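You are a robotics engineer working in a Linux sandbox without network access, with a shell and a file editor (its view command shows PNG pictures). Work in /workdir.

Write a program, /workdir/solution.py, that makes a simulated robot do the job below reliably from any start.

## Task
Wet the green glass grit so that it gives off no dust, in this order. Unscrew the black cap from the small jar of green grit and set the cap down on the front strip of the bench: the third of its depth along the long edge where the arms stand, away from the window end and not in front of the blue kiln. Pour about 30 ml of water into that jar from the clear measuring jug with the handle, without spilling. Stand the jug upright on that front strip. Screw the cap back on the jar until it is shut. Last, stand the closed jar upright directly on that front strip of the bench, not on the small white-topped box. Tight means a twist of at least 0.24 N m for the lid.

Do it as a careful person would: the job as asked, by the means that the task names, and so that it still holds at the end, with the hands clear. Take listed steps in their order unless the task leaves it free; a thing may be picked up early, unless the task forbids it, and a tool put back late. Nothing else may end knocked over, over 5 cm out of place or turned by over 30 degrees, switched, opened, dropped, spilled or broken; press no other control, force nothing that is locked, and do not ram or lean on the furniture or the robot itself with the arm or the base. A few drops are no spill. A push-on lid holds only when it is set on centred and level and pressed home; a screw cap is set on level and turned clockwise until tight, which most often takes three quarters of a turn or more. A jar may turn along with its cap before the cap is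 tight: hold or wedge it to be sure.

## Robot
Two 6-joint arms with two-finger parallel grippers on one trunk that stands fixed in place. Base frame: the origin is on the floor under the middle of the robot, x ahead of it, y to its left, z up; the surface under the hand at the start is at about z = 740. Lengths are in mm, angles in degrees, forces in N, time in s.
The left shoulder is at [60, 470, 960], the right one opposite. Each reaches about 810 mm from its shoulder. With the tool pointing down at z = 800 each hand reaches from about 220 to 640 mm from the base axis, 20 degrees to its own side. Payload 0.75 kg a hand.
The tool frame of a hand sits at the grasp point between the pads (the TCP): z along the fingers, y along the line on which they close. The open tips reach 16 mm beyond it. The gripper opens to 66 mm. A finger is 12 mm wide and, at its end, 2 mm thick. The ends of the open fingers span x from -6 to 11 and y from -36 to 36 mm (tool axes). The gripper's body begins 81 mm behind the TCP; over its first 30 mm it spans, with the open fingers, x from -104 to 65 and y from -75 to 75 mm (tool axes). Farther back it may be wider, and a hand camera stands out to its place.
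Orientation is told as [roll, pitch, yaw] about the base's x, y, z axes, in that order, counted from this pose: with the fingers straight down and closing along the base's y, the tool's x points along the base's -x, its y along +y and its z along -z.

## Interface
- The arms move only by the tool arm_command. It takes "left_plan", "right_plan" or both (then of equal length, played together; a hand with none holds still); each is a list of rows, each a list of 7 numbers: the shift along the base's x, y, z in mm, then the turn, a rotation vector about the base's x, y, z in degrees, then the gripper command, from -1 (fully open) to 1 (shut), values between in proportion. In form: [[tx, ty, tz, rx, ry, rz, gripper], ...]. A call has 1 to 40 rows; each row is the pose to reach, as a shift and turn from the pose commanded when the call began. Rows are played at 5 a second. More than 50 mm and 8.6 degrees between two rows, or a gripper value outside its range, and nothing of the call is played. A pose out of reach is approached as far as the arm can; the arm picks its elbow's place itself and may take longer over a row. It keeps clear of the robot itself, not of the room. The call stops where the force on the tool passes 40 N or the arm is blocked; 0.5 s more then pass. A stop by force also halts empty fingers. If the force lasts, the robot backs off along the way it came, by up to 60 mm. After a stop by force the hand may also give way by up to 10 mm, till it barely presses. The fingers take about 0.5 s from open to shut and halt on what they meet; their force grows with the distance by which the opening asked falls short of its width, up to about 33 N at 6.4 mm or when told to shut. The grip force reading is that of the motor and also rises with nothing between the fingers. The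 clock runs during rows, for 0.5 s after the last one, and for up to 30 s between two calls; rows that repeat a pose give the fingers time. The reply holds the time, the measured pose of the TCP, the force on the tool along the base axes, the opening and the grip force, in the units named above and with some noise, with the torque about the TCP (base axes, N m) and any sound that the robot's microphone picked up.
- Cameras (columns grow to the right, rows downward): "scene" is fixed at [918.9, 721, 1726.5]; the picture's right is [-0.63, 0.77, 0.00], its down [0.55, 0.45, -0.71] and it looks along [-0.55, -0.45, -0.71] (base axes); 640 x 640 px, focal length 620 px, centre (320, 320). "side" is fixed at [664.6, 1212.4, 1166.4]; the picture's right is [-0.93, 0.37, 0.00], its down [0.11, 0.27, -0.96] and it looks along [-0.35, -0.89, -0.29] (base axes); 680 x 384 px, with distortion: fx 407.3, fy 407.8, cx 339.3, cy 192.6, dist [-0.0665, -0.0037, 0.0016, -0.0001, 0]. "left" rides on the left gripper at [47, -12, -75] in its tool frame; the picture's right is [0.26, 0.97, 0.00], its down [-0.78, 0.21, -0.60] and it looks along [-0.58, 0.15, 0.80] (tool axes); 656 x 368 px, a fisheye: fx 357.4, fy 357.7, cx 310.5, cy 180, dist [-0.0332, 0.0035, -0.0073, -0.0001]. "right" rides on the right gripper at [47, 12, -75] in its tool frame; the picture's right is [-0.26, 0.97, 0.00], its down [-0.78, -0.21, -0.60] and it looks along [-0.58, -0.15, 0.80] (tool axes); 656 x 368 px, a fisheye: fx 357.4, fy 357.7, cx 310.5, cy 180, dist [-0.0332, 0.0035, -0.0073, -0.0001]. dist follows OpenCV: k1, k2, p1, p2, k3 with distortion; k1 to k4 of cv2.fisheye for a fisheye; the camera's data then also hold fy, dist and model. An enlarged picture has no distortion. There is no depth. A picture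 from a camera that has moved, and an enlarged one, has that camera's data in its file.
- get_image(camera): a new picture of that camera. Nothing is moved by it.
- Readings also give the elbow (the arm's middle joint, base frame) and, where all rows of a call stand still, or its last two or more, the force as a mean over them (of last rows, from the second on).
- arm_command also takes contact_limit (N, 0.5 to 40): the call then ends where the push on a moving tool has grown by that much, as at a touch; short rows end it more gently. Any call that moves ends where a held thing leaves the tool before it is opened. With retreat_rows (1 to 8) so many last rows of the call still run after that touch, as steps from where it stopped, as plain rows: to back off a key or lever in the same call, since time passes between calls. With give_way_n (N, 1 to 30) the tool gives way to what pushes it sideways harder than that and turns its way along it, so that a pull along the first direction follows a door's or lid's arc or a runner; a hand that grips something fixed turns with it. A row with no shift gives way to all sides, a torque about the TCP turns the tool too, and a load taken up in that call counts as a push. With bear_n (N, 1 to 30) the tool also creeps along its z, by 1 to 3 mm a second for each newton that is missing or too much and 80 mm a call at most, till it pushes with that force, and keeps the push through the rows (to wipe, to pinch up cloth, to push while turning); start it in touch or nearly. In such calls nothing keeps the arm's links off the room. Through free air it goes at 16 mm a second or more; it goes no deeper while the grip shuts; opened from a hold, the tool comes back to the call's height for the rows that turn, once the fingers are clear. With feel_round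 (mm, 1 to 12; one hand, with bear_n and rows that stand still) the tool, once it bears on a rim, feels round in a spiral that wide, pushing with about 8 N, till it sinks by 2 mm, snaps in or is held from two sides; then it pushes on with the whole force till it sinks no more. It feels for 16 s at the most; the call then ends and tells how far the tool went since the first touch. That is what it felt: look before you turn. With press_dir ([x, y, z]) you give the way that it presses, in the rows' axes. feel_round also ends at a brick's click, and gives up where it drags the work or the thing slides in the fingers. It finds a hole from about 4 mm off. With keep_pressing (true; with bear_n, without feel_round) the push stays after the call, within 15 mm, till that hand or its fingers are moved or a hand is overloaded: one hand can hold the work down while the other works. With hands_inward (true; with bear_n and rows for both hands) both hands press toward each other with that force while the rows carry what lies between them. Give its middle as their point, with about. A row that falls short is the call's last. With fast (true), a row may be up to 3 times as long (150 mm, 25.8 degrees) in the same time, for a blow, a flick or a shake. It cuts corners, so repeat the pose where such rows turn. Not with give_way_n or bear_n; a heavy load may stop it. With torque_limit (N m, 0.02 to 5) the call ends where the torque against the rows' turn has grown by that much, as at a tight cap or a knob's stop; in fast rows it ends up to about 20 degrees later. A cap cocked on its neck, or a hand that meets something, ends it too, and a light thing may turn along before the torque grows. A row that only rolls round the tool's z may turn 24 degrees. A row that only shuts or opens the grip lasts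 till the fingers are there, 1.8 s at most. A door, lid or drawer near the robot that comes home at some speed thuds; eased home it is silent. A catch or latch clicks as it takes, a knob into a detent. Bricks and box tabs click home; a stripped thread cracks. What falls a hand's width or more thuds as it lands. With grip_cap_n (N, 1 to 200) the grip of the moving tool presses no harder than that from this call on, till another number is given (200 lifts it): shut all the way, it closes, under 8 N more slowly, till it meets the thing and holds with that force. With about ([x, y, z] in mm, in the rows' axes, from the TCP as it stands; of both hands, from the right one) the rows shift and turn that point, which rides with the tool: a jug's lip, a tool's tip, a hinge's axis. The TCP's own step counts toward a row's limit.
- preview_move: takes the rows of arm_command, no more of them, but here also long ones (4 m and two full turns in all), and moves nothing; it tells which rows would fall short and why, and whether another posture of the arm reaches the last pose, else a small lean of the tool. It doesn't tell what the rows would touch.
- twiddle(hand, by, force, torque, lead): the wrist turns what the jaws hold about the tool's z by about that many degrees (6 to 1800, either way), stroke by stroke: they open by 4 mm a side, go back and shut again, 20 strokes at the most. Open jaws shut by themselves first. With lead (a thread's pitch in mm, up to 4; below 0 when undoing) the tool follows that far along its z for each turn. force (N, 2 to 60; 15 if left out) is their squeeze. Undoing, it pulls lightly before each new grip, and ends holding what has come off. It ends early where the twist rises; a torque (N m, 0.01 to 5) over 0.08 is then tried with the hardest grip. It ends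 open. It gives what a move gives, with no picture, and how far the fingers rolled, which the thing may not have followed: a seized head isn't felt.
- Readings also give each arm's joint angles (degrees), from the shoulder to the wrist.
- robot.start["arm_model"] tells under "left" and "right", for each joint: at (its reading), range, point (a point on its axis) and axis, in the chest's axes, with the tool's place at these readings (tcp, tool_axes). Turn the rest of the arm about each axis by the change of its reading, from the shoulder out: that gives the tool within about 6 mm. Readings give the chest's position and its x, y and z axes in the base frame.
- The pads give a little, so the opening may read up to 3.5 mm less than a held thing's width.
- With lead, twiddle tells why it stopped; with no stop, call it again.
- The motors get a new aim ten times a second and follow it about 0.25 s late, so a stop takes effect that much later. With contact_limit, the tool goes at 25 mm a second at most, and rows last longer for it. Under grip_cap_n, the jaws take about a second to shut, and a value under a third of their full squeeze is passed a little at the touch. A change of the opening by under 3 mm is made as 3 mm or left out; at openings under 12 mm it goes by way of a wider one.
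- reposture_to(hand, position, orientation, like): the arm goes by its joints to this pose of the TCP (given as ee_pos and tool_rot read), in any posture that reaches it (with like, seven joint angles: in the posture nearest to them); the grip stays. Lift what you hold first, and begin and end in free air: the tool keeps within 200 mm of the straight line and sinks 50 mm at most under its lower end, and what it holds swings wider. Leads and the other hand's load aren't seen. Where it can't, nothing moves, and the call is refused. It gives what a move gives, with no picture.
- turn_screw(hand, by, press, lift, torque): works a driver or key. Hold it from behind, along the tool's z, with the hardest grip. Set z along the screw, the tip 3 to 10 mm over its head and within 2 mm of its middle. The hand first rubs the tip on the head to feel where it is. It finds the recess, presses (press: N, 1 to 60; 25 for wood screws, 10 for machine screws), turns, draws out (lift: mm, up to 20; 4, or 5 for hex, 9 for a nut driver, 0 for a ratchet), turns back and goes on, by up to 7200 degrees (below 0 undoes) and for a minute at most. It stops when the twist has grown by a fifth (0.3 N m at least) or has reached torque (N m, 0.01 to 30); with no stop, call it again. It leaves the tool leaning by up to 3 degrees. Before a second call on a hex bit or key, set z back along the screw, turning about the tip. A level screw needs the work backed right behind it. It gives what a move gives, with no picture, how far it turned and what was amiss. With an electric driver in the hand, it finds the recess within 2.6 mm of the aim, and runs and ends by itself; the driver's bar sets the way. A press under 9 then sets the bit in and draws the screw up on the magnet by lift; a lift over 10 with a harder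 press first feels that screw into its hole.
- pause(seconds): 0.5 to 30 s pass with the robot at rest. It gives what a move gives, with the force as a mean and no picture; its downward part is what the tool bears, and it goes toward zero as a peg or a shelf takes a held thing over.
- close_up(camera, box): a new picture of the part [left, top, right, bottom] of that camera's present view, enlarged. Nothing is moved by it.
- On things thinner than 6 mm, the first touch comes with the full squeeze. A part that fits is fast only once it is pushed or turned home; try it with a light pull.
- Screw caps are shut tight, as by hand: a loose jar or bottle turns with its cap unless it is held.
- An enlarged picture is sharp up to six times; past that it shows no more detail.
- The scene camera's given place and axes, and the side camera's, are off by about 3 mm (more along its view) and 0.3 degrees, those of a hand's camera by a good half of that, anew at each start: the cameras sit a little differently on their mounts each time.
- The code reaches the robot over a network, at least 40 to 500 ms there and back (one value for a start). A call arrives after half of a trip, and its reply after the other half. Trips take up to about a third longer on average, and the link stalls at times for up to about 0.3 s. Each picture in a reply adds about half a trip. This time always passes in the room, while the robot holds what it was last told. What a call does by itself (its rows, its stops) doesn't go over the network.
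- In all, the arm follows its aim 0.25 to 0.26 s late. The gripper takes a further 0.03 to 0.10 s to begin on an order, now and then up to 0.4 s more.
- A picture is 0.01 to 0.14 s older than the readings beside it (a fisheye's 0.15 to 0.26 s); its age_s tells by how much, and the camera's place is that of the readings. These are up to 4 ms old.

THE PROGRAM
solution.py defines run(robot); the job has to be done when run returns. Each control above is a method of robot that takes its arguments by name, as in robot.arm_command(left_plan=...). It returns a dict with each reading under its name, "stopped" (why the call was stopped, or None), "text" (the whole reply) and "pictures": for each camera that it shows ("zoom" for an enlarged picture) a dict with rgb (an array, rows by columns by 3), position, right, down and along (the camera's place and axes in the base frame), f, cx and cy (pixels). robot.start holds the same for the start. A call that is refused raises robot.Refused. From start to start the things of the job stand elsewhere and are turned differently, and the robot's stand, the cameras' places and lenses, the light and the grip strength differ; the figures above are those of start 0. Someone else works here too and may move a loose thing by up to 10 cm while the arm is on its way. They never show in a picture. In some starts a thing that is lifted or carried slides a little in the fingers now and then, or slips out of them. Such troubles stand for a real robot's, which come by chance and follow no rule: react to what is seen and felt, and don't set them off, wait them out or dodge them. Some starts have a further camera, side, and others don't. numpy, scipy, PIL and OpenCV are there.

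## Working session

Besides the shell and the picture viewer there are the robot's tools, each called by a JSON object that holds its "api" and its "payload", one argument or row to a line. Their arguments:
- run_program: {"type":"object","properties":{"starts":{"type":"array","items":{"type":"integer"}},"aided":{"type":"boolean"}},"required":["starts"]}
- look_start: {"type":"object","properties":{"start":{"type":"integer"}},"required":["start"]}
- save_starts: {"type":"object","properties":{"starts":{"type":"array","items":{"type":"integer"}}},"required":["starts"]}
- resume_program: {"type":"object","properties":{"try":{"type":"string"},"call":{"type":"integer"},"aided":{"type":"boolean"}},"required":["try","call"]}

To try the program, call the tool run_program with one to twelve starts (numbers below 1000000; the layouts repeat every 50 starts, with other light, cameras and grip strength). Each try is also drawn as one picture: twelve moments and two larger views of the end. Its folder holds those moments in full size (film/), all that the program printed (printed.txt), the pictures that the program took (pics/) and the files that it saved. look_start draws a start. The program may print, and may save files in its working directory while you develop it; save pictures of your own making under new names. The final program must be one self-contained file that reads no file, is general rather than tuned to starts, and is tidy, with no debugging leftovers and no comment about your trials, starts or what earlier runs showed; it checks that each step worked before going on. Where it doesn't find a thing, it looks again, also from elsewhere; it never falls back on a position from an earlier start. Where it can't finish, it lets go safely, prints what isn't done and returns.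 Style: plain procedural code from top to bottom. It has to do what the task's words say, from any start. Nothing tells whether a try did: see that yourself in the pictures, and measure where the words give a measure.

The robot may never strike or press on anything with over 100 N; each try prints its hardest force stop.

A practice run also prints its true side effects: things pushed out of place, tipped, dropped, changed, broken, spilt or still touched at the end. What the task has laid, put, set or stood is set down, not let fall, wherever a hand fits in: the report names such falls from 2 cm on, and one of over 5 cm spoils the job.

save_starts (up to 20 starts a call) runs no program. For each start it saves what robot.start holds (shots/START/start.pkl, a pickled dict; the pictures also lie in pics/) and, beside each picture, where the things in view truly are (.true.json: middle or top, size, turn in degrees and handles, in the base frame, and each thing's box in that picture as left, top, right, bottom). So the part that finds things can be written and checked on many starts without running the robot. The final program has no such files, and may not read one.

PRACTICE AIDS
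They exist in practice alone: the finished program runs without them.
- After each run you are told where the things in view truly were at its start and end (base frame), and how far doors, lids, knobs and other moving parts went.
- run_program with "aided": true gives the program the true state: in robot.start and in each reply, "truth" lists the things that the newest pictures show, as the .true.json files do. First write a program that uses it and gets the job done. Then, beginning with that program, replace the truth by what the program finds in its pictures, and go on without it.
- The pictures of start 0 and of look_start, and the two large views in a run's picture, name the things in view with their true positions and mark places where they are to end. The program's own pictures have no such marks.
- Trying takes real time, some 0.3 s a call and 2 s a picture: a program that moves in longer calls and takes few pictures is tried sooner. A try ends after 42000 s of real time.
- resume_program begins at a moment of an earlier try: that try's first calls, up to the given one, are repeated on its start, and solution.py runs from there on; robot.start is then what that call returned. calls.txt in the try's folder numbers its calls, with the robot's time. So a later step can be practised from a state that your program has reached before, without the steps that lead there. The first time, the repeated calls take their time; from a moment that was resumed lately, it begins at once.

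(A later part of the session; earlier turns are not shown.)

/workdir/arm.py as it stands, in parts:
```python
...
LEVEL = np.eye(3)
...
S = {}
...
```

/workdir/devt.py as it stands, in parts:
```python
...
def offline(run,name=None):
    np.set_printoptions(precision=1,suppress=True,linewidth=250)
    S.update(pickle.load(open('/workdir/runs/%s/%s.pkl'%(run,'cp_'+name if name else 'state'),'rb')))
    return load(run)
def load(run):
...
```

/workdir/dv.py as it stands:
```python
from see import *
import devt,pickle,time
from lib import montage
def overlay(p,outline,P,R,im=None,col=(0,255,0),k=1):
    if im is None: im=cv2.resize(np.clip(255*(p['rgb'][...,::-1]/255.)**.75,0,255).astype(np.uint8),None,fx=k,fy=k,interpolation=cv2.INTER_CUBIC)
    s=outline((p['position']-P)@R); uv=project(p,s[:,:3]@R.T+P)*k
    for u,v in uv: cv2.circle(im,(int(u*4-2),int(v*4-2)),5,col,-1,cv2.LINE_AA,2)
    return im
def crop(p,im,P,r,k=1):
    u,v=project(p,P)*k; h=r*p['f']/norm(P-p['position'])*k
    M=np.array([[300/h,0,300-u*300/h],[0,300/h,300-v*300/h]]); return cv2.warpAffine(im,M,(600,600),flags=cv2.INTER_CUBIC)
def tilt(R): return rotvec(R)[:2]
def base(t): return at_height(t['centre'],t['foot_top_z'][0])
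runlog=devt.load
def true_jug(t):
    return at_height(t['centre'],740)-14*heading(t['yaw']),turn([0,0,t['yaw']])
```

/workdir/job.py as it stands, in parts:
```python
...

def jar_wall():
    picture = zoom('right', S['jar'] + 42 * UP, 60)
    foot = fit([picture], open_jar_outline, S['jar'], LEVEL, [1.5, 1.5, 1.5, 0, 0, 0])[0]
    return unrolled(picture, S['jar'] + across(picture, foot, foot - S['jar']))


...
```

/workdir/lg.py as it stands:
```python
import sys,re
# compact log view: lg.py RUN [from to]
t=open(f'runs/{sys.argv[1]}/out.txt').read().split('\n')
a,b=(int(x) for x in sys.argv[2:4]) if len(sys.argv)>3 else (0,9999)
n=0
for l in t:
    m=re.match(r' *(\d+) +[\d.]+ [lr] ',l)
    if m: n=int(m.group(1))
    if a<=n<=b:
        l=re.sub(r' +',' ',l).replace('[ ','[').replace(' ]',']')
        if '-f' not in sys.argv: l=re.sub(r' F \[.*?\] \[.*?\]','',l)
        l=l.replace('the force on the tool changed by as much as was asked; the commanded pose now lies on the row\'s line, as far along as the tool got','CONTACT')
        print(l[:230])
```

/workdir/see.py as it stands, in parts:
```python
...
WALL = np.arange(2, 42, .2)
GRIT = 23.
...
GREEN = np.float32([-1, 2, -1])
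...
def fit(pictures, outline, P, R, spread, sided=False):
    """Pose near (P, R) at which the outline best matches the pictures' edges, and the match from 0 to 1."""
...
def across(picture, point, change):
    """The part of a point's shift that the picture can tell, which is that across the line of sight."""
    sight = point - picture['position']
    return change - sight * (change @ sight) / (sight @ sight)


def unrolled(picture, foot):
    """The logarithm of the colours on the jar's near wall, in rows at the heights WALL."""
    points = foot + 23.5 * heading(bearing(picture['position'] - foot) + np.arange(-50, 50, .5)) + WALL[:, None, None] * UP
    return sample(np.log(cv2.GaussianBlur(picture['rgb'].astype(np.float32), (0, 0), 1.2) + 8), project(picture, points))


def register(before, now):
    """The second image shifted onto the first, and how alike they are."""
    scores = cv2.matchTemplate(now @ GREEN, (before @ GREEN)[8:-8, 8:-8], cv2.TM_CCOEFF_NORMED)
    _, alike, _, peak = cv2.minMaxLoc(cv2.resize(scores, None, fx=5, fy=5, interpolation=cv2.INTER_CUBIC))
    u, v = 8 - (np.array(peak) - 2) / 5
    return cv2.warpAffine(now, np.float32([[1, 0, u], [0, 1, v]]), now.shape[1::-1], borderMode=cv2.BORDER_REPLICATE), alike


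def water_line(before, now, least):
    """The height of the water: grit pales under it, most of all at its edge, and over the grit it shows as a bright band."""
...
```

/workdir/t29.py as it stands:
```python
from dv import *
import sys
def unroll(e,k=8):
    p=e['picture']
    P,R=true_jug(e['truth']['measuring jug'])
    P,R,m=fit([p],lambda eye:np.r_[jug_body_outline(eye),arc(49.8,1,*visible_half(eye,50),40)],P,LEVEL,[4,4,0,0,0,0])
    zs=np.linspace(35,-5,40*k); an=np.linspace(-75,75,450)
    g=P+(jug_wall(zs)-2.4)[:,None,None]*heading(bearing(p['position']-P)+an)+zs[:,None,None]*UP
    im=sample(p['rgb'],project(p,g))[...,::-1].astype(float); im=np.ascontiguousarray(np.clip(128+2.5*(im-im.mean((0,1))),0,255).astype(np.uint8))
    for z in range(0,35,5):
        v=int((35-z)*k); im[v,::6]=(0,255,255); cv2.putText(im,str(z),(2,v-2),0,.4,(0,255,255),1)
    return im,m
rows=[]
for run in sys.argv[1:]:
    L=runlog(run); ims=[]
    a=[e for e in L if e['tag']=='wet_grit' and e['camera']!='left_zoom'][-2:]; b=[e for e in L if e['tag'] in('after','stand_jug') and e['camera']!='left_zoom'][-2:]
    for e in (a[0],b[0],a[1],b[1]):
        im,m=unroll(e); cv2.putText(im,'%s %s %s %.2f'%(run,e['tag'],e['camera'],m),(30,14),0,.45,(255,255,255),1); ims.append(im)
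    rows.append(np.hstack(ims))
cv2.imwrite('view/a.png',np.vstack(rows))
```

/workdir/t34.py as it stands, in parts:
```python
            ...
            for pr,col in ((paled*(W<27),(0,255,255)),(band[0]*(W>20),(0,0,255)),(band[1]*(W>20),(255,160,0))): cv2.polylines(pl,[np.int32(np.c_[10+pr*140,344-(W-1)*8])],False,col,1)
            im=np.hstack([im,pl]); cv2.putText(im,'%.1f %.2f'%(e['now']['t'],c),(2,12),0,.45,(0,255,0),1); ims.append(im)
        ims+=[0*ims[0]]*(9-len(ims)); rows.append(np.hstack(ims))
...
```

```bash
cd /workdir && python3 lg.py 033_start33 121 160 -f | grep -v "^ *box" | cut -c1-190 | grep -v "aim_spout\|arm miss"; python3 t29.py 033_start33 033_start37 033_start30
```

```text
121 207.9 l dash<pour [422.3 -52.8 1010.8] q [66. 30.8 90.8 62.8 -43.2 -107.] F [-0.4, 3.0, -2.5] [0.15, 0.2, -0.4] o 7.7
 true jug [399, -64, 925, 46, 62]
 alike 0.98
 DASH tilt 69.46 now [-0.4 -0.6 1.8 62.4] level 5.6 ml 2.7
 frame [-1. -0.7 0.3] [-1.1 -0.4 0.2] 0.61
 jug [-3.3 -3.3 0.2] [-0.9 0.4 0.1] 0.55 [0.55]
124 214.2 l dash<pour [419.1 -59.4 1017.5] q [66. 30.8 90.8 58.5 -43. -106.9] F [-2.1, 4.1, -3.3] [0.02, -0.1, -0.11] o 6.1
 true jug [399, -70, 931, 51, 63]
 alike 0.98
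 DASH tilt 72.41 now [0.8 -1.1 2.9 65.5] level 11.4 ml 8.8
 frame [-5.9 13. 0.7] [-0.7 0.2 2.9] 0.62
 jug [-2.8 -10.8 -0.7] [-3.5 -0.2 1.8] 0.53 [0.53]
127 220.0 l back_off<fill_jar [429. -42.2 1015.6] q [66. 30.8 90.8 64.7 -46.8 -100.5] F [0.9, -1.6, -1.4] [0.14, 0.31, -0.27] o 6.1
 true jug [402, -67, 933, 58, 52]
128 222.9 r reposture<watch [231.6 -252.5 975.4] q [52.6 -30. 137.4 -0.5 50.3 9.8] F [8.4, 7.9, 3.1] [-0.28, 0.35, -0.01] o 66.0
 frame [6.1 6.6 -3.7] [1.3 2.2 2.6] 0.6
130 226.7 r reposture<watch [403.4 -298. 856.6] q [-0.3 34.2 104.4 56.3 84.9 -140.7] F [-12.9, 0.5, 3.9] [-0.37, -0.23, -0.17] o 66.0
 frame [-6.4 15.1 0.8] [-0.6 0.4 3.4] 0.63
 jug [-2. -7.9 2.9] [-2.7 0.5 2.2] 0.37 [0.26, 0.46]
 true jug [402, -57, 919, 53, 56]
 true jug [404, -58, 925, 53, 55]
 true jug [403, -60, 930, 53, 54]
 true jug [400, -54, 921, 50, 54]
 frame [-6.6 14.4 0.6] [-0.9 0.2 3.1] 0.62
 jug [1. -3.1 -1.8] [-0.7 -0.7 0.2] 0.49 [0.49]
137 241.3 l dash<pour [425.1 -51.6 1016.1] q [65.2 29.6 91. 62.8 -40.6 -110.5] F [4.5, -7.0, -5.0] [0.16, 0.17, -0.44] o 6.1
 true jug [402, -61, 930, 47, 62]
 alike 0.97
 DASH tilt 69.41 now [-0.8 1. 3.1 62.5] level 11.8 ml 9.3
 frame [-6. 13.5 0.7] [-0.7 0.2 3.] 0.63
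 jug [-0.5 -3.2 0.3] [-0.6 0. -0.2] 0.5 [0.51]
140 247.5 l dash<pour [421.2 -58.3 1022.6] q [65.2 29.5 91. 58.7 -39.9 -110.7] F [2.6, -1.8, -5.3] [0.18, 0.2, -0.4] o 6.1
 true jug [402, -65, 936, 46, 65]
 alike 0.87
 DASH tilt 72.64 now [-1. 1.6 3.7 65.7] level 22.8 ml 21.1
 frame [-6.1 14.7 0.6] [-0.4 0.4 3.1] 0.62
 jug [-1.7 -2.2 0.6] [-0.3 0.5 0.2] 0.53 [0.53]
143 253.4 l dash<pour [420.6 -59.3 1023.2] q [65.2 29.4 90.9 58.7 -39.6 -111.3] F [0.7, -1.2, -4.5] [0.17, 0.27, -0.35] o 6.1
 alike 0.92
 DASH tilt 73.29 now [-1.2 2. 3.6 66.2] level 16.8 ml 24.1
 true jug [402, -65, 938, 46, 66]
 frame [-5.7 14.4 0.8] [-0.2 0.5 3.1] 0.63
 jug [-2. -1.5 2.2] [-0.3 0.8 0.4] 0.52 [0.51]
146 259.4 l dash<pour [418.9 -61.8 1026.7] q [65.3 29.4 90.9 56.8 -39.6 -110.8] F [4.0, -7.1, -3.9] [0.15, 0.22, -0.43] o 6.1
 true jug [402, -67, 940, 46, 67]
 alike 0.91
 DASH tilt 74.31 now [-1.1 1.3 5.3 67.1] level 16.8 ml 26.0
 frame [-2.4 2.7 0.2] [-1.2 -0.3 0.7] 0.62
 jug [-0.7 -2. 3.] [-0.5 0.1 0.1] 0.56 [0.56]
149 265.2 l dash<pour [417. -63.6 1026.3] q [65.3 29.3 91. 56.4 -39. -111.7] F [4.1, -7.7, -4.4] [0.17, 0.2, -0.45] o 6.1
 true jug [400, -67, 940, 44, 68]
 alike 0.91
 DASH tilt 75.2 now [-2.5 3. 3.2 68.3] level 36.8 ml 49.5
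CHECKPOINT poured 150 real 3481
CHECKPOINT wet_grit 150 real 3481
151 270.4 l back_off<return_jug [431.1 -39.4 1019.] q [65.3 29.2 91. 67.2 -43.6 -105.7] F [4.2, -8.2, -3.1] [0.1, 0.33, -0.3] o 6.1
 true jug [403, -60, 936, 54, 54]
152 273.5 l return_jug<stand_jug [452.4 -31.6 1020.2] q [58.1 27.3 96.3 38.2 -35.4 -73.6] F [8.7, -18.0, -9.3] [-0.16, -0.39, 0.28] o 6.1
 true jug [417, -61, 942, 48, 45]
153 277.1 l return_jug<stand_jug [469.7 -9. 1013.] q [52.2 25.4 99.8 19.5 -31.1 -13.1] F [6.7, -10.9, -1.6] [0.31, 0.01, -0.02] o 6.1
 true jug [403, -68, 984, 46, 1]
154 280.2 l travel<return_jug [446.8 194.7 977.2] q [34.6 9.5 138.5 -0.9 -54.4 -1.3] F [5.6, -5.4, -4.2] [0.33, 0.08, 0.05] o 6.1
 true jug [388, 131, 942, 52, 5]
155 282.2 l move<set_down [449.7 195.5 860.7] q [34.4 34.3 136. -0.1 -75.7 -2.2] F [-5.8, 5.7, 9.1] [0.48, 0.35, -0.12] o 6.1
 true jug [390, 132, 825, 53, 5]
156 285.5 l move<lower [450.9 195.3 842.6] q [34.2 39.8 134.2 -0.5 -81.3 -0.2] F [-0.4, 0.8, 4.6] [-0.16, 0.59, 0.24] o 6.5
 true jug [389, 130, 813, 53, 0]
157 287.1 l fingers<withdraw [449.6 193.7 842.6] q [34.4 39.8 134.1 -0.6 -81.3 -1.9] F [-0.2, 1.3, 3.5] [-0.06, -0.01, -0.11] o 36.4
158 289.4 l move<withdraw [399.6 231.1 854.8] q [33.9 36. 147.3 -1. -90. -2.3] F [1.5, -2.5, 2.1] [0.28, 0.38, 0.06] o 36.4
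159 291.0 r reposture<watch [402.7 -294.6 974.3] q [13. 9. 98.6 27.2 81.3 -105.6] F [1.9, -0.4, -6.0] [0.12, 0.36, 0.17] o 66.0
160 292.1 l fingers<gape [399.6 231.2 854.9] q [33.9 36. 147.4 -1. -90.1 -2.3] F [1.8, -0.3, -3.1] [0.03, -0.03, -0.02] o 66.0
```

View /workdir/view/a.png

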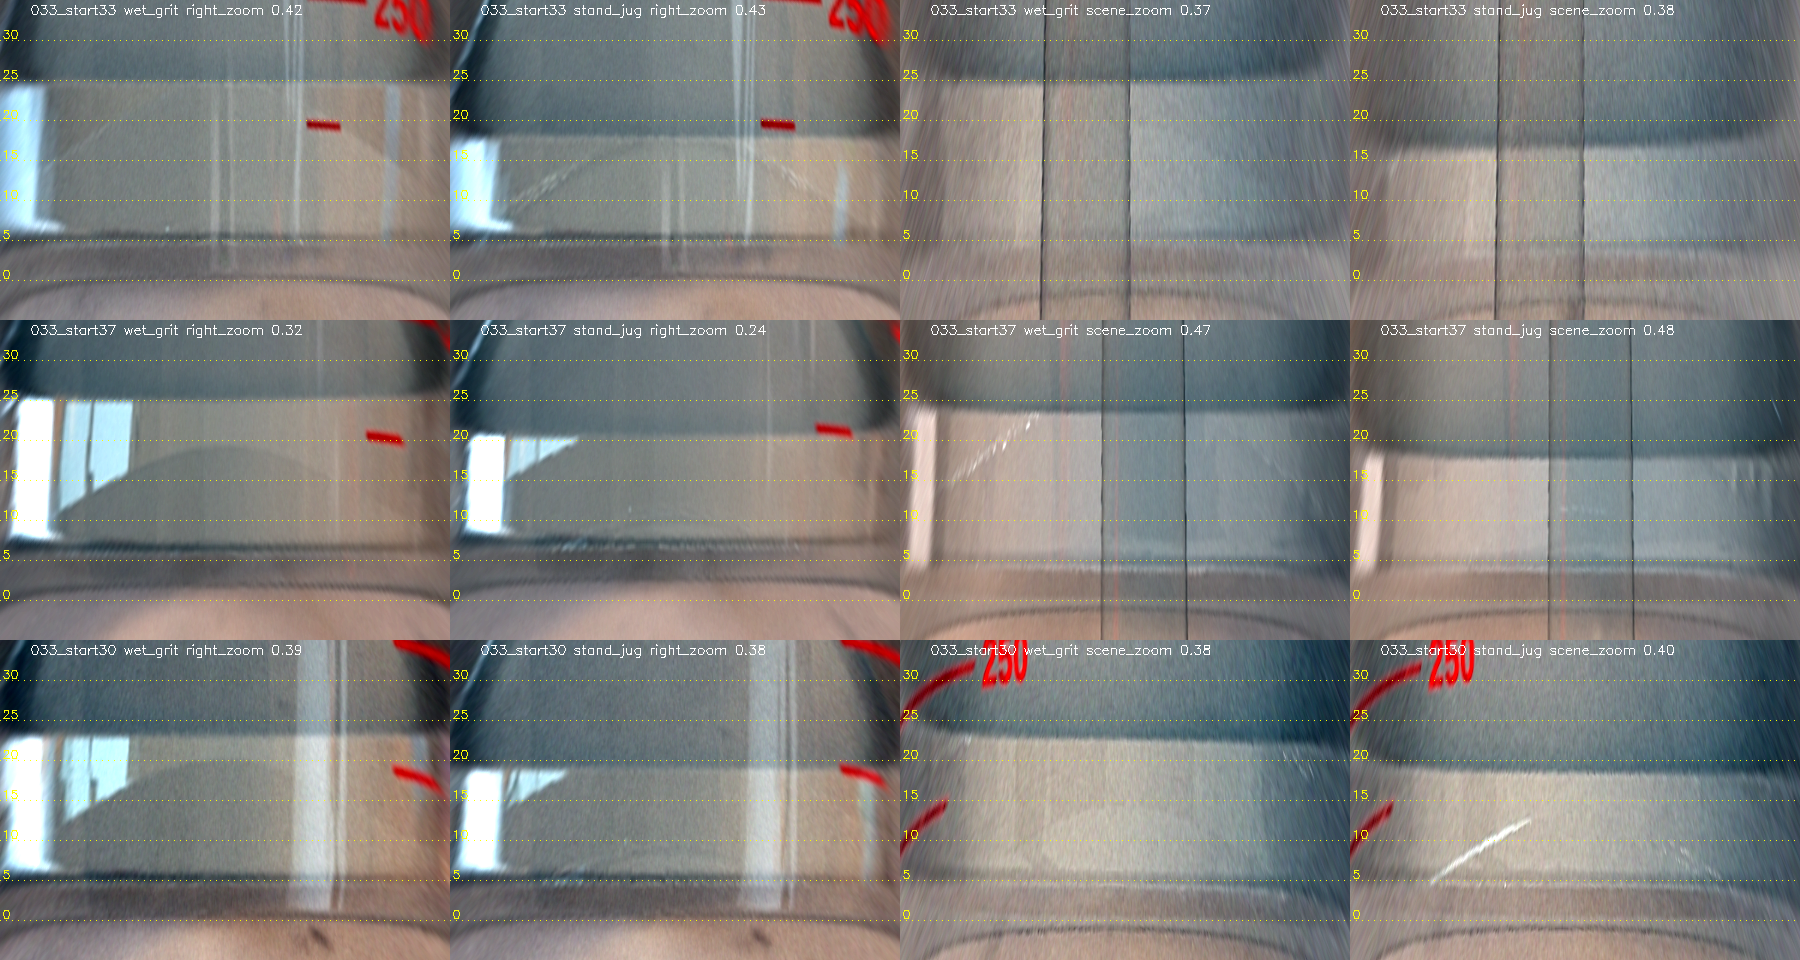

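```bash
cd /workdir && cat t41.py; cat > t46.py <<'E'
import devt, numpy as np, sys, cv2
from job import *
np.set_printoptions(precision=2,suppress=True,linewidth=200)
rows=[]
for run in sys.argv[1:]:
    L=devt.offline(run,'poured'); W=[]
    for e in L:
        if e['tag']!='jar_wall': continue
        p=e['picture']
        foot=fit([p],open_jar_outline,S['jar'],LEVEL,[1.5,1.5,1.5,0,0,0])[0]
        W.append(unrolled(p,S['jar']+across(p,foot,foot-S['jar'])))
    ims=[];dif=[]
    for w in W[:1]+W[-6:]:
        now,alike=register(W[0],w); lv=water_line(W[0],now,2.4)
        a=np.clip(np.exp(now)*1.3,0,255).astype(np.uint8)[::-1,:,::-1].copy(); d=np.clip(128+300*(now-W[0]),0,255).astype(np.uint8)[::-1,:,::-1].copy()
        cv2.putText(d,'%.1f %.2f'%(lv,alike),(2,12),0,.45,(0,255,255),1)
        for z in range(5,41,5): d[int((42-z)*5),:12]=(0,255,255)
        ims.append(a); dif.append(d)
    rows+= [np.hstack(ims),np.hstack(dif)]
cv2.imwrite('view/a.png',cv2.resize(np.vstack(rows),None,fx=1.3,fy=1.3))
E
python3 t46.py 033_start33
```

```text
from dv import *
import sys
D=pickle.load(open(sys.argv[1] if len(sys.argv)>1 else 'walls.pkl','rb')); ims=[]
for name,before,now in D:
    lighter = cv2.blur((now - before).mean(2), (1, 5))
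    band = np.r_[np.clip(lighter[:-20] - lighter[20:], -.1, .3).mean(1),np.zeros(20)]
    ch=np.median(abs(now-before).max(2),1)
    im=np.ascontiguousarray(cv2.resize(np.clip(110+300*(now-before),0,255).astype(np.uint8)[::-1,:,::-1],(200,400)))
    pl=np.full((400,100,3),40,np.uint8)
    for z in range(5,42,5): y=int(400-(z-2)*10); pl[y]=90; cv2.putText(pl,str(z),(80,y),0,.4,(255,255,255),1)
    for a in (0,.1,.2): pl[:,int(20+a*300)]=90
    for pr,col in ((band,(0,255,255)),(ch,(0,0,255))): cv2.polylines(pl,[np.int32(np.c_[20+pr*300,400-(WALL-2)*10])],False,col,1)
    l=water_line(before,now,2.4); pl[int(400-(l-2)*10),:20]=(0,255,0)
    im=np.hstack([im,pl]); cv2.putText(im,'%s %.1f'%(name,l),(2,14),0,.5,(0,255,0),1); ims.append(im)
ims+=[0*ims[0]]*(-len(ims)%6)
cv2.imwrite('view/a.png',np.vstack([np.hstack(ims[k:k+6]) for k in range(0,len(ims),6)]))
```

View /workdir/view/a.png

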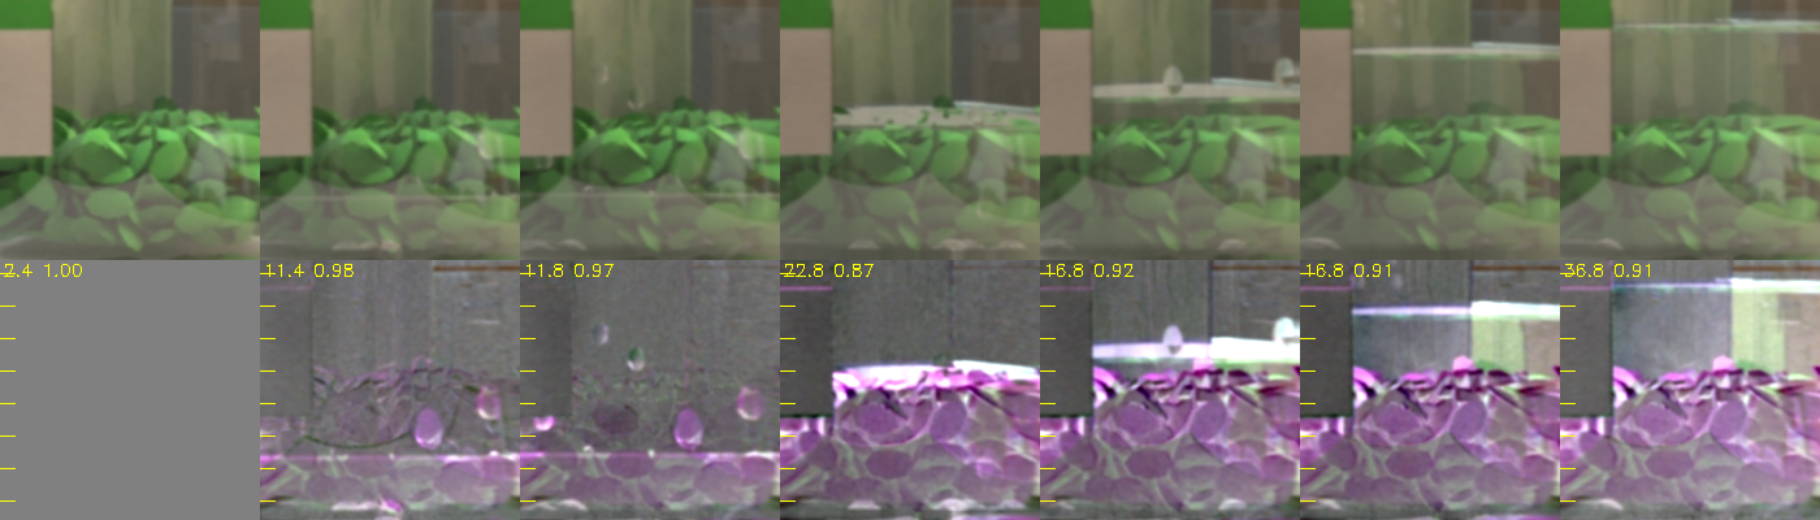

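```bash
cd /workdir && cat > t47.py <<'E'
import devt, numpy as np, sys, cv2, glob, pickle, os
from job import *
D=[]
for d in sorted(glob.glob('runs/03[0-9]_start*')):
    run=d[5:]
    if not os.path.exists(d+'/cp_poured.pkl'): continue
    L=devt.offline(run,'poured'); W=[]
    for e in L:
        if e['tag']!='jar_wall': continue
        p=e['picture']
        foot=fit([p],open_jar_outline,S['jar'],LEVEL,[1.5,1.5,1.5,0,0,0])[0]
        W.append(unrolled(p,S['jar']+across(p,foot,foot-S['jar'])))
    for k,w in enumerate(W[1:]): D.append((run.replace('start','')+'.%d'%k,W[0],register(W[0],w)[0]))
pickle.dump(D,open('walls2.pkl','wb')); print(len(D))
E
time python3 t47.py; cat > t48.py <<'E'
import pickle, numpy as np
from job import *
np.set_printoptions(precision=2,suppress=True,linewidth=200)
D=pickle.load(open('walls2.pkl','rb')); o=[]
for name,before,now in D:
    green = before @ GREEN - np.percentile((before @ GREEN)[WALL < GRIT], 10)
    weight = np.clip(green, 0, .5) ** 2 * (WALL < GRIT)[:, None]
    paled = (np.clip((before - now) @ GREEN / np.maximum(green, .15), -.1, .7) * weight).sum(1) / (weight.sum(1) + 2)
    lighter = cv2.blur((now - before).mean(2), (1, 5)); over = WALL[:-20] - GRIT
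    band = (np.median(lighter[:-20] - lighter[20:], 1) - .008 * over) * (over > 0)
    lv=water_line(before,now,2.4)
    score = paled + .03 * np.cumsum((np.clip(paled, 0, .28) - .16) * (WALL > 2.4)) - (WALL < 1.4)
    o.append((lv,'%-10s lv %4.1f pk %4.1f %.2f | zones %s | band %4.1f %.2f'%(name,lv,WALL[score.argmax()],paled[score.argmax()],np.array([paled[(WALL>a)&(WALL<a+3)].mean() for a in range(5,22,3)]),WALL[band.argmax()]-1,band.max())))
o.sort()
print(sum(l<3 for l,_ in o),'dry; max band',max(float(t.split()[-1]) for l,t in o if l<3))
for l,t in o:
    if l>=9: print(t)
E
python3 t48.py
```

```text
138
58 dry; max band 0.01
030_7.3    lv  9.6 pk  9.6 0.50 | zones [0.28 0.28 0.02 0.04 0.02 0.04] | band  1.0 -0.00
033_39.3   lv  9.8 pk  9.8 0.47 | zones [0.26 0.31 0.07 0.07 0.09 0.11] | band 22.0 0.01
033_26.3   lv 10.0 pk 10.0 0.56 | zones [0.35 0.37 0.04 0.05 0.04 0.08] | band 22.0 0.00
033_32.3   lv 10.0 pk 10.0 0.55 | zones [0.37 0.39 0.1  0.1  0.08 0.07] | band  1.0 0.00
033_27.3   lv 10.8 pk 10.8 0.52 | zones [0.36 0.35 0.13 0.06 0.05 0.08] | band  1.0 0.00
033_33.3   lv 11.4 pk 11.4 0.49 | zones [0.3  0.32 0.23 0.11 0.09 0.07] | band  1.0 -0.00
033_33.4   lv 11.8 pk 11.8 0.54 | zones [0.34 0.36 0.33 0.13 0.1  0.02] | band 22.0 0.00
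033_37.3   lv 12.0 pk 12.0 0.50 | zones [0.3  0.31 0.25 0.08 0.05 0.08] | band  1.0 0.00
033_30.3   lv 12.2 pk 12.2 0.53 | zones [0.31 0.3  0.28 0.06 0.08 0.13] | band 22.0 0.01
033_23.3   lv 12.6 pk 12.6 0.56 | zones [0.29 0.3  0.32 0.03 0.01 0.07] | band  1.0 0.00
033_26.5   lv 13.6 pk 13.6 0.59 | zones [0.36 0.34 0.41 0.14 0.08 0.07] | band  1.0 -0.00
032_5.3    lv 16.4 pk 16.4 0.56 | zones [0.31 0.3  0.32 0.39 0.05 0.02] | band 22.0 0.00
030_14.3   lv 16.6 pk 16.6 0.57 | zones [0.28 0.31 0.34 0.39 0.08 0.02] | band  1.0 -0.00
033_28.3   lv 16.6 pk 16.6 0.51 | zones [0.3  0.29 0.31 0.37 0.11 0.09] | band  1.0 -0.00
033_33.6   lv 16.8 pk 16.8 0.40 | zones [0.35 0.37 0.44 0.39 0.31 0.26] | band 26.8 0.49
033_33.7   lv 16.8 pk 16.8 0.41 | zones [0.37 0.37 0.44 0.4  0.32 0.25] | band 33.0 0.36
030_19.3   lv 17.6 pk 17.6 0.56 | zones [0.28 0.29 0.31 0.32 0.22 0.01] | band  1.0 -0.00
030_18.6   lv 17.8 pk 17.8 0.52 | zones [0.37 0.32 0.34 0.34 0.26 0.04] | band  1.0 -0.00
030_16.3   lv 18.0 pk 18.0 0.55 | zones [0.33 0.34 0.32 0.35 0.26 0.01] | band  1.0 0.00
030_21.3   lv 18.2 pk 18.2 0.52 | zones [0.29 0.31 0.3  0.32 0.3  0.08] | band 22.0 0.01
030_17.4   lv 18.4 pk 18.4 0.51 | zones [0.28 0.29 0.31 0.32 0.3  0.03] | band  1.0 -0.00
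033_36.5   lv 18.6 pk 18.6 0.52 | zones [0.34 0.32 0.31 0.33 0.35 0.05] | band  1.0 -0.00
033_35.3   lv 19.0 pk 19.0 0.50 | zones [0.29 0.3  0.31 0.33 0.34 0.08] | band  1.0 0.00
030_1.3    lv 22.4 pk 22.4 0.64 | zones [0.33 0.34 0.33 0.33 0.27 0.51] | band 22.0 0.27
033_32.4   lv 22.4 pk 22.4 0.59 | zones [0.36 0.35 0.32 0.32 0.3  0.38] | band 22.0 0.37
030_22.4   lv 22.8 pk 22.8 0.64 | zones [0.38 0.34 0.34 0.33 0.28 0.43] | band 22.4 0.54
030_7.4    lv 22.8 pk 22.8 0.58 | zones [0.31 0.32 0.31 0.34 0.3  0.33] | band 22.8 0.38
033_33.5   lv 22.8 pk 22.8 0.62 | zones [0.37 0.39 0.43 0.39 0.32 0.37] | band 22.8 0.49
033_37.4   lv 22.8 pk 22.8 0.50 | zones [0.3  0.32 0.3  0.32 0.27 0.35] | band 22.8 0.40
033_24.4   lv 23.2 pk 22.8 0.62 | zones [0.32 0.31 0.33 0.33 0.29 0.37] | band 23.2 0.55
033_26.6   lv 23.2 pk 22.8 0.57 | zones [0.38 0.34 0.35 0.35 0.28 0.35] | band 23.2 0.59
030_20.4   lv 23.4 pk 22.8 0.56 | zones [0.29 0.29 0.31 0.33 0.25 0.34] | band 23.4 0.63
033_27.4   lv 23.8 pk 22.8 0.46 | zones [0.35 0.32 0.34 0.33 0.28 0.32] | band 23.8 0.65
033_23.4   lv 24.2 pk 22.8 0.51 | zones [0.31 0.32 0.33 0.34 0.28 0.35] | band 24.2 0.58
033_39.4   lv 24.4 pk 22.8 0.52 | zones [0.26 0.3  0.31 0.32 0.25 0.33] | band 24.4 0.47
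033_35.4   lv 25.4 pk 22.8 0.36 | zones [0.28 0.29 0.31 0.32 0.26 0.27] | band 25.4 0.60
030_17.5   lv 25.6 pk 22.8 0.34 | zones [0.29 0.3  0.32 0.33 0.29 0.27] | band 25.6 0.55
033_30.4   lv 25.6 pk 22.8 0.55 | zones [0.33 0.31 0.32 0.32 0.26 0.37] | band 25.6 0.46
030_14.4   lv 25.8 pk 22.8 0.33 | zones [0.28 0.3  0.35 0.34 0.3  0.26] | band 25.8 0.54
033_28.4   lv 26.2 pk 22.8 0.45 | zones [0.3  0.3  0.31 0.32 0.25 0.3 ] | band 26.2 0.54
033_36.6   lv 26.2 pk 22.8 0.43 | zones [0.34 0.32 0.33 0.33 0.26 0.32] | band 26.2 0.53
030_16.4   lv 27.0 pk 22.8 0.34 | zones [0.34 0.34 0.33 0.35 0.29 0.26] | band 27.0 0.48
030_18.7   lv 27.0 pk 22.8 0.34 | zones [0.38 0.33 0.34 0.34 0.29 0.29] | band 27.0 0.46
030_20.5   lv 27.0 pk 22.8 0.43 | zones [0.28 0.29 0.3  0.32 0.24 0.3 ] | band 27.0 0.47
030_21.4   lv 27.0 pk 22.8 0.53 | zones [0.29 0.31 0.32 0.32 0.26 0.35] | band 27.0 0.29
030_22.5   lv 27.0 pk 22.8 0.54 | zones [0.34 0.35 0.36 0.35 0.27 0.36] | band 27.0 0.36
030_1.4    lv 27.2 pk 22.8 0.53 | zones [0.32 0.33 0.32 0.32 0.26 0.35] | band 27.2 0.41
030_19.4   lv 27.4 pk 22.4 0.29 | zones [0.29 0.3  0.31 0.32 0.27 0.25] | band 27.4 0.54
032_5.4    lv 27.6 pk 22.8 0.37 | zones [0.32 0.31 0.32 0.33 0.26 0.32] | band 27.6 0.46
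033_32.5   lv 27.6 pk 22.6 0.35 | zones [0.38 0.39 0.34 0.33 0.31 0.28] | band 27.6 0.42
033_23.5   lv 28.0 pk 22.8 0.49 | zones [0.32 0.3  0.32 0.32 0.26 0.33] | band 28.0 0.44
033_24.5   lv 28.0 pk 22.8 0.41 | zones [0.3  0.31 0.31 0.33 0.27 0.31] | band 28.0 0.46
030_7.5    lv 28.6 pk 22.4 0.37 | zones [0.31 0.32 0.3  0.33 0.29 0.3 ] | band 28.6 0.24
033_26.7   lv 28.8 pk 22.8 0.45 | zones [0.44 0.38 0.37 0.36 0.27 0.3 ] | band 28.8 0.43
033_27.5   lv 28.8 pk 22.8 0.46 | zones [0.35 0.32 0.32 0.32 0.26 0.31] | band 28.8 0.46
033_39.5   lv 28.8 pk 22.8 0.48 | zones [0.27 0.31 0.31 0.32 0.27 0.34] | band 28.8 0.34
033_35.5   lv 29.2 pk 22.8 0.39 | zones [0.3  0.32 0.32 0.33 0.26 0.29] | band 29.2 0.36
033_37.5   lv 30.2 pk 22.8 0.53 | zones [0.31 0.31 0.3  0.31 0.26 0.36] | band 30.2 0.18
033_33.8   lv 36.8 pk 22.8 0.31 | zones [0.38 0.39 0.45 0.4  0.32 0.26] | band 36.8 0.11
real	0m29.311s
user	0m26.714s
sys	0m1.735s
```

```bash
cd /workdir && cat > t49.py <<'E'
import devt, numpy as np, sys, cv2, re
from job import *
ims=[]
for run,calls in (('033_start36',(169,203)),('033_start26',(169,)),('033_start27',None)):
    L=devt.load(run); E=[e for e in L if e['tag']=='look_at_collar']
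    E=[e for e in E if any(abs(e['call']-c)<=1 for c in calls)] if calls else E[1:2]
    for e in E:
        p=e['picture']; im=p['rgb'][...,::-1].copy()
        ims.append(im)
cv2.imwrite('view/a.png',np.vstack([np.hstack(ims[:2]),np.hstack(ims[2:4])]))
E
python3 t49.py
```

```text
(no output)
```

View /workdir/view/a.png

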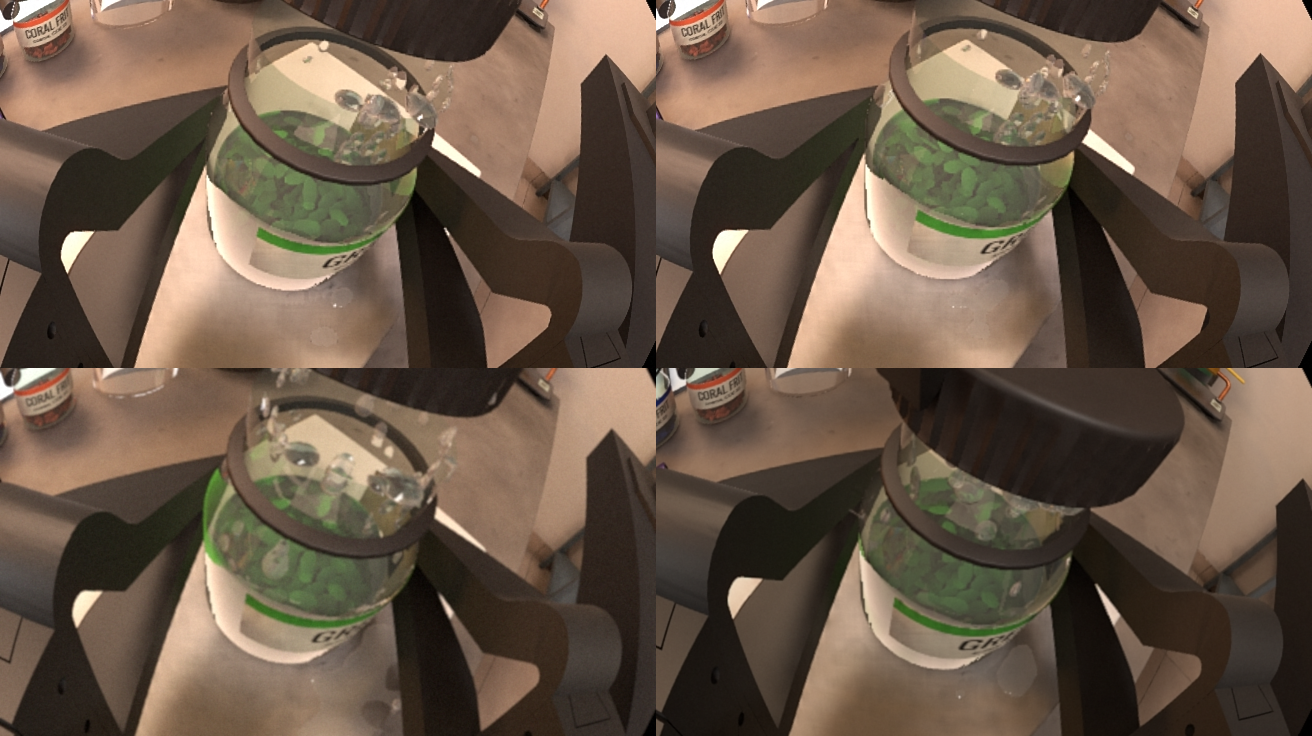

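```bash
cd /workdir && python3 - <<'E'
import glob,re
for d in sorted(glob.glob('runs/03[23]_start*')):
    t=open(d+'/out.txt').read().split('\n'); o=[]; on=False
    for l in t:
        if 'move<unscrew' in l: on=True
        elif re.match(r' *\d+ +[\d.]+ [lr] ',l): on=False
        if on and l.startswith(('   gap','   collar')): 
            g=re.findall(r'\[(.*?)\]',l); o.append((re.sub(r' +',' ',g[0]) if 'gap' in l else 'collar')+' '+l.split()[-1])
    print(d[5:],o)
E
python3 lg.py 033_start36 100 125 | grep -v "^ *box\|true\|aim_spout\|arm miss" | cut -c1-150;  python3 lg.py 033_start26 108 122 | grep -v "^ *box\|true\|aim_spout\|arm miss" | cut -c1-150
```

```text
032_start2 []
032_start25 ['collar 0.64', '-0.8 -0.4 76.2 0.55']
032_start31 ['collar 0.64', '-0.6 -2.7 78.4 0.48']
032_start4 ['collar 0.6', '-1.2 -0.8 76.6 0.55']
032_start5 ['collar 0.58', '-0.8 0.4 81.  0.43']
032_start8 ['collar 0.59', ' 0.5 0.4 77.6 0.55']
033_start23 ['collar 0.6', '-0.2 -0.7 78.4 0.55']
033_start24 ['collar 0.66', '-1. 1.6 80.5 0.53']
033_start26 ['collar 0.62', '-2.8 -1.5 78.8 0.54']
033_start27 ['collar 0.61', ' 1. -0.1 77.  0.53']
033_start28 ['collar 0.69', ' 0.8 0.8 79.7 0.5']
033_start30 ['collar 0.58', '-1. -0.2 79.6 0.49']
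033_start32 ['collar 0.6', '-0.5 -1.2 83.  0.43']
033_start33 ['collar 0.58', '-0.9 -1.6 80.5 0.45']
033_start35 ['collar 0.19', '-9.5 -1.9 79.2 0.54']
033_start36 ['collar 0.5', '-8.8 -5.1 79.5 0.37', '-8.5 -1.7 81.8 0.47']
033_start37 ['collar 0.67', '-1. -0.1 80.  0.43']
033_start39 ['collar 0.56', '-1.1 0.8 78.8 0.54']
 frame [1.1 -1.7 0.6] [0.3 0.2 0.2] 0.57
 jug [5.1 -1.5 0.6] [-1.5 -2.7 3.1] 0.45 [0.45]
105 191.9 l dash<pour [423.6 -37.9 995.2] q [64.8 31.1 90.7 64.5 -37.6 -108.7] o 6.5
 alike 1.0
 DASH tilt 63.0 now [0.5 -1.7 2.8 55.8] level 2.4 ml 0.0
 frame [-0. -0.2 0.5] [-0.1 0. 0.5] 0.56
 jug [-1.3 -5. -1.3] [-0.4 -0.8 -0.1] 0.43 [0.43]
108 198.2 l dash<pour [420.9 -45.8 1003.4] q [64.8 31.1 90.6 59.6 -37. -108.8] o 6.5
 alike 1.0
 DASH tilt 66.23 now [0.3 -1.6 3.3 59.3] level 2.4 ml 0.0
 frame [0.3 -0.6 0.8] [0.1 0.2 0.7] 0.57
 jug [-5. 0.9 -0.1] [0.8 1.5 -0.2] 0.41 [0.41]
111 203.8 l back_off<fill_jar [424.4 -41.7 1011.9] q [64.8 31.1 90.5 58.4 -39.9 -103.2] o 6.5
112 206.7 r reposture<watch [222.5 -249.1 975.9] q [58.5 -28.7 136.7 -8. 49.2 18.8] o 65.8
 frame [1.6 -1.6 -2.5] [0.6 -2.5 -1.2] 0.7
114 210.6 r reposture<watch [393.9 -295.3 856.8] q [1.9 33.3 107.3 53.9 81.4 -141.1] o 65.8
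 frame [1.2 -1.5 0.7] [0.6 0.3 0.4] 0.58
 jug [-2.1 -2.5 0.1] [-1.6 -0.9 -0.2] 0.32 [0.23, 0.4]
 frame [1.1 -1.7 0.6] [0.4 0.2 0.3] 0.57
 jug [2.2 0.7 0.] [0.3 -1. 3.] 0.45 [0.45]
119 221.2 l dash<pour [422.4 -37.6 996.1] q [65.2 31. 89.9 68.2 -37.7 -113.] o 6.5
 alike 1.0
 DASH tilt 63.23 now [-0.2 -1.4 1.9 56.] level 2.4 ml 0.0
 frame [-0.2 -0.8 0.8] [-0.4 -0. 0.7] 0.56
 jug [-1.4 -2.2 -0.8] [1.5 0.4 0.5] 0.43 [0.43]
122 227.4 l dash<pour [419.7 -45.8 1004.8] q [65.2 30.9 89.9 62.9 -37.1 -112.9] o 6.2
 alike 1.0
 DASH tilt 66.46 now [0.2 -1.5 2.7 59.6] level 2.4 ml 0.0
 frame [-0.3 -0.6 0.8] [-0.5 -0.1 0.7] 0.58
 jug [-2.4 -1.2 -0.5] [1.6 1.3 0.5] 0.44 [0.43]
125 233.6 l dash<pour [416.8 -53. 1010.5] q [65.2 30.9 89.9 58.5 -36.4 -112.7] o 6.2
 alike 0.99
 DASH tilt 69.7 now [-0.1 -1.7 2.5 62.5] level 5.0 ml 2.1
 frame [-0.6 0.5 0.9] [-0.4 0. 1.] 0.54
 jug [-2.1 -2.2 -1.1] [0.9 0.7 0.5] 0.46 [0.46]
110 185.2 l dash<pour [414. -60. 1015.] q [66.2 30.4 91. 55.6 -42.4 -104.9] o 5.9
 alike 0.97
 DASH tilt 72.7 now [0.6 -1.6 2. 65.4] level 10.0 ml 7.4
 frame [-1.4 5.1 0.7] [0.5 0.5 1.5] 0.59
 jug [-4.2 -3.7 -1.2] [-0.8 0.2 0.4] 0.48 [0.48]
113 190.2 l back_off<fill_jar [423.4 -44.1 1013.2] q [66.2 30.4 90.9 61.9 -46.1 -99.] o 5.3
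114 192.9 r reposture<watch [226.3 -251. 974.8] q [57.1 -27.4 135.7 -8.7 50.6 13.9] o 66.0
 frame [2.3 1.2 -2.4] [0.5 -0.4 0.] 0.66
116 196.3 r reposture<watch [398.5 -297.5 857.] q [2.5 33.7 105.6 51.9 84. -141.6] o 66.0
 frame [-0.9 0.5 0.5] [-0.6 -0.1 0.6] 0.6
 jug [-6.4 3. -1.6] [-1.2 -1.8 -1.9] 0.32 [0.24, 0.41]
 frame [-1.6 5.2 0.9] [0.3 0.4 1.8] 0.59
 jug [0.6 -2. -0.1] [-0.3 -0.2 1.4] 0.47 [0.47]
122 208.5 l dash<pour [420.3 -55.6 1011.3] q [67.2 31.6 87.3 68.2 -44.4 -112.3] o 5.3
 alike 0.98
 DASH tilt 69.7 now [-0.4 -3. 2.8 62.3] level 7.8 ml 7.4
 frame [-2.4 7.3 0.9] [0.3 0.5 2.1] 0.58
 jug [-1. -3.4 -2.5] [0.1 -0.1 0.] 0.43 [0.43]
```

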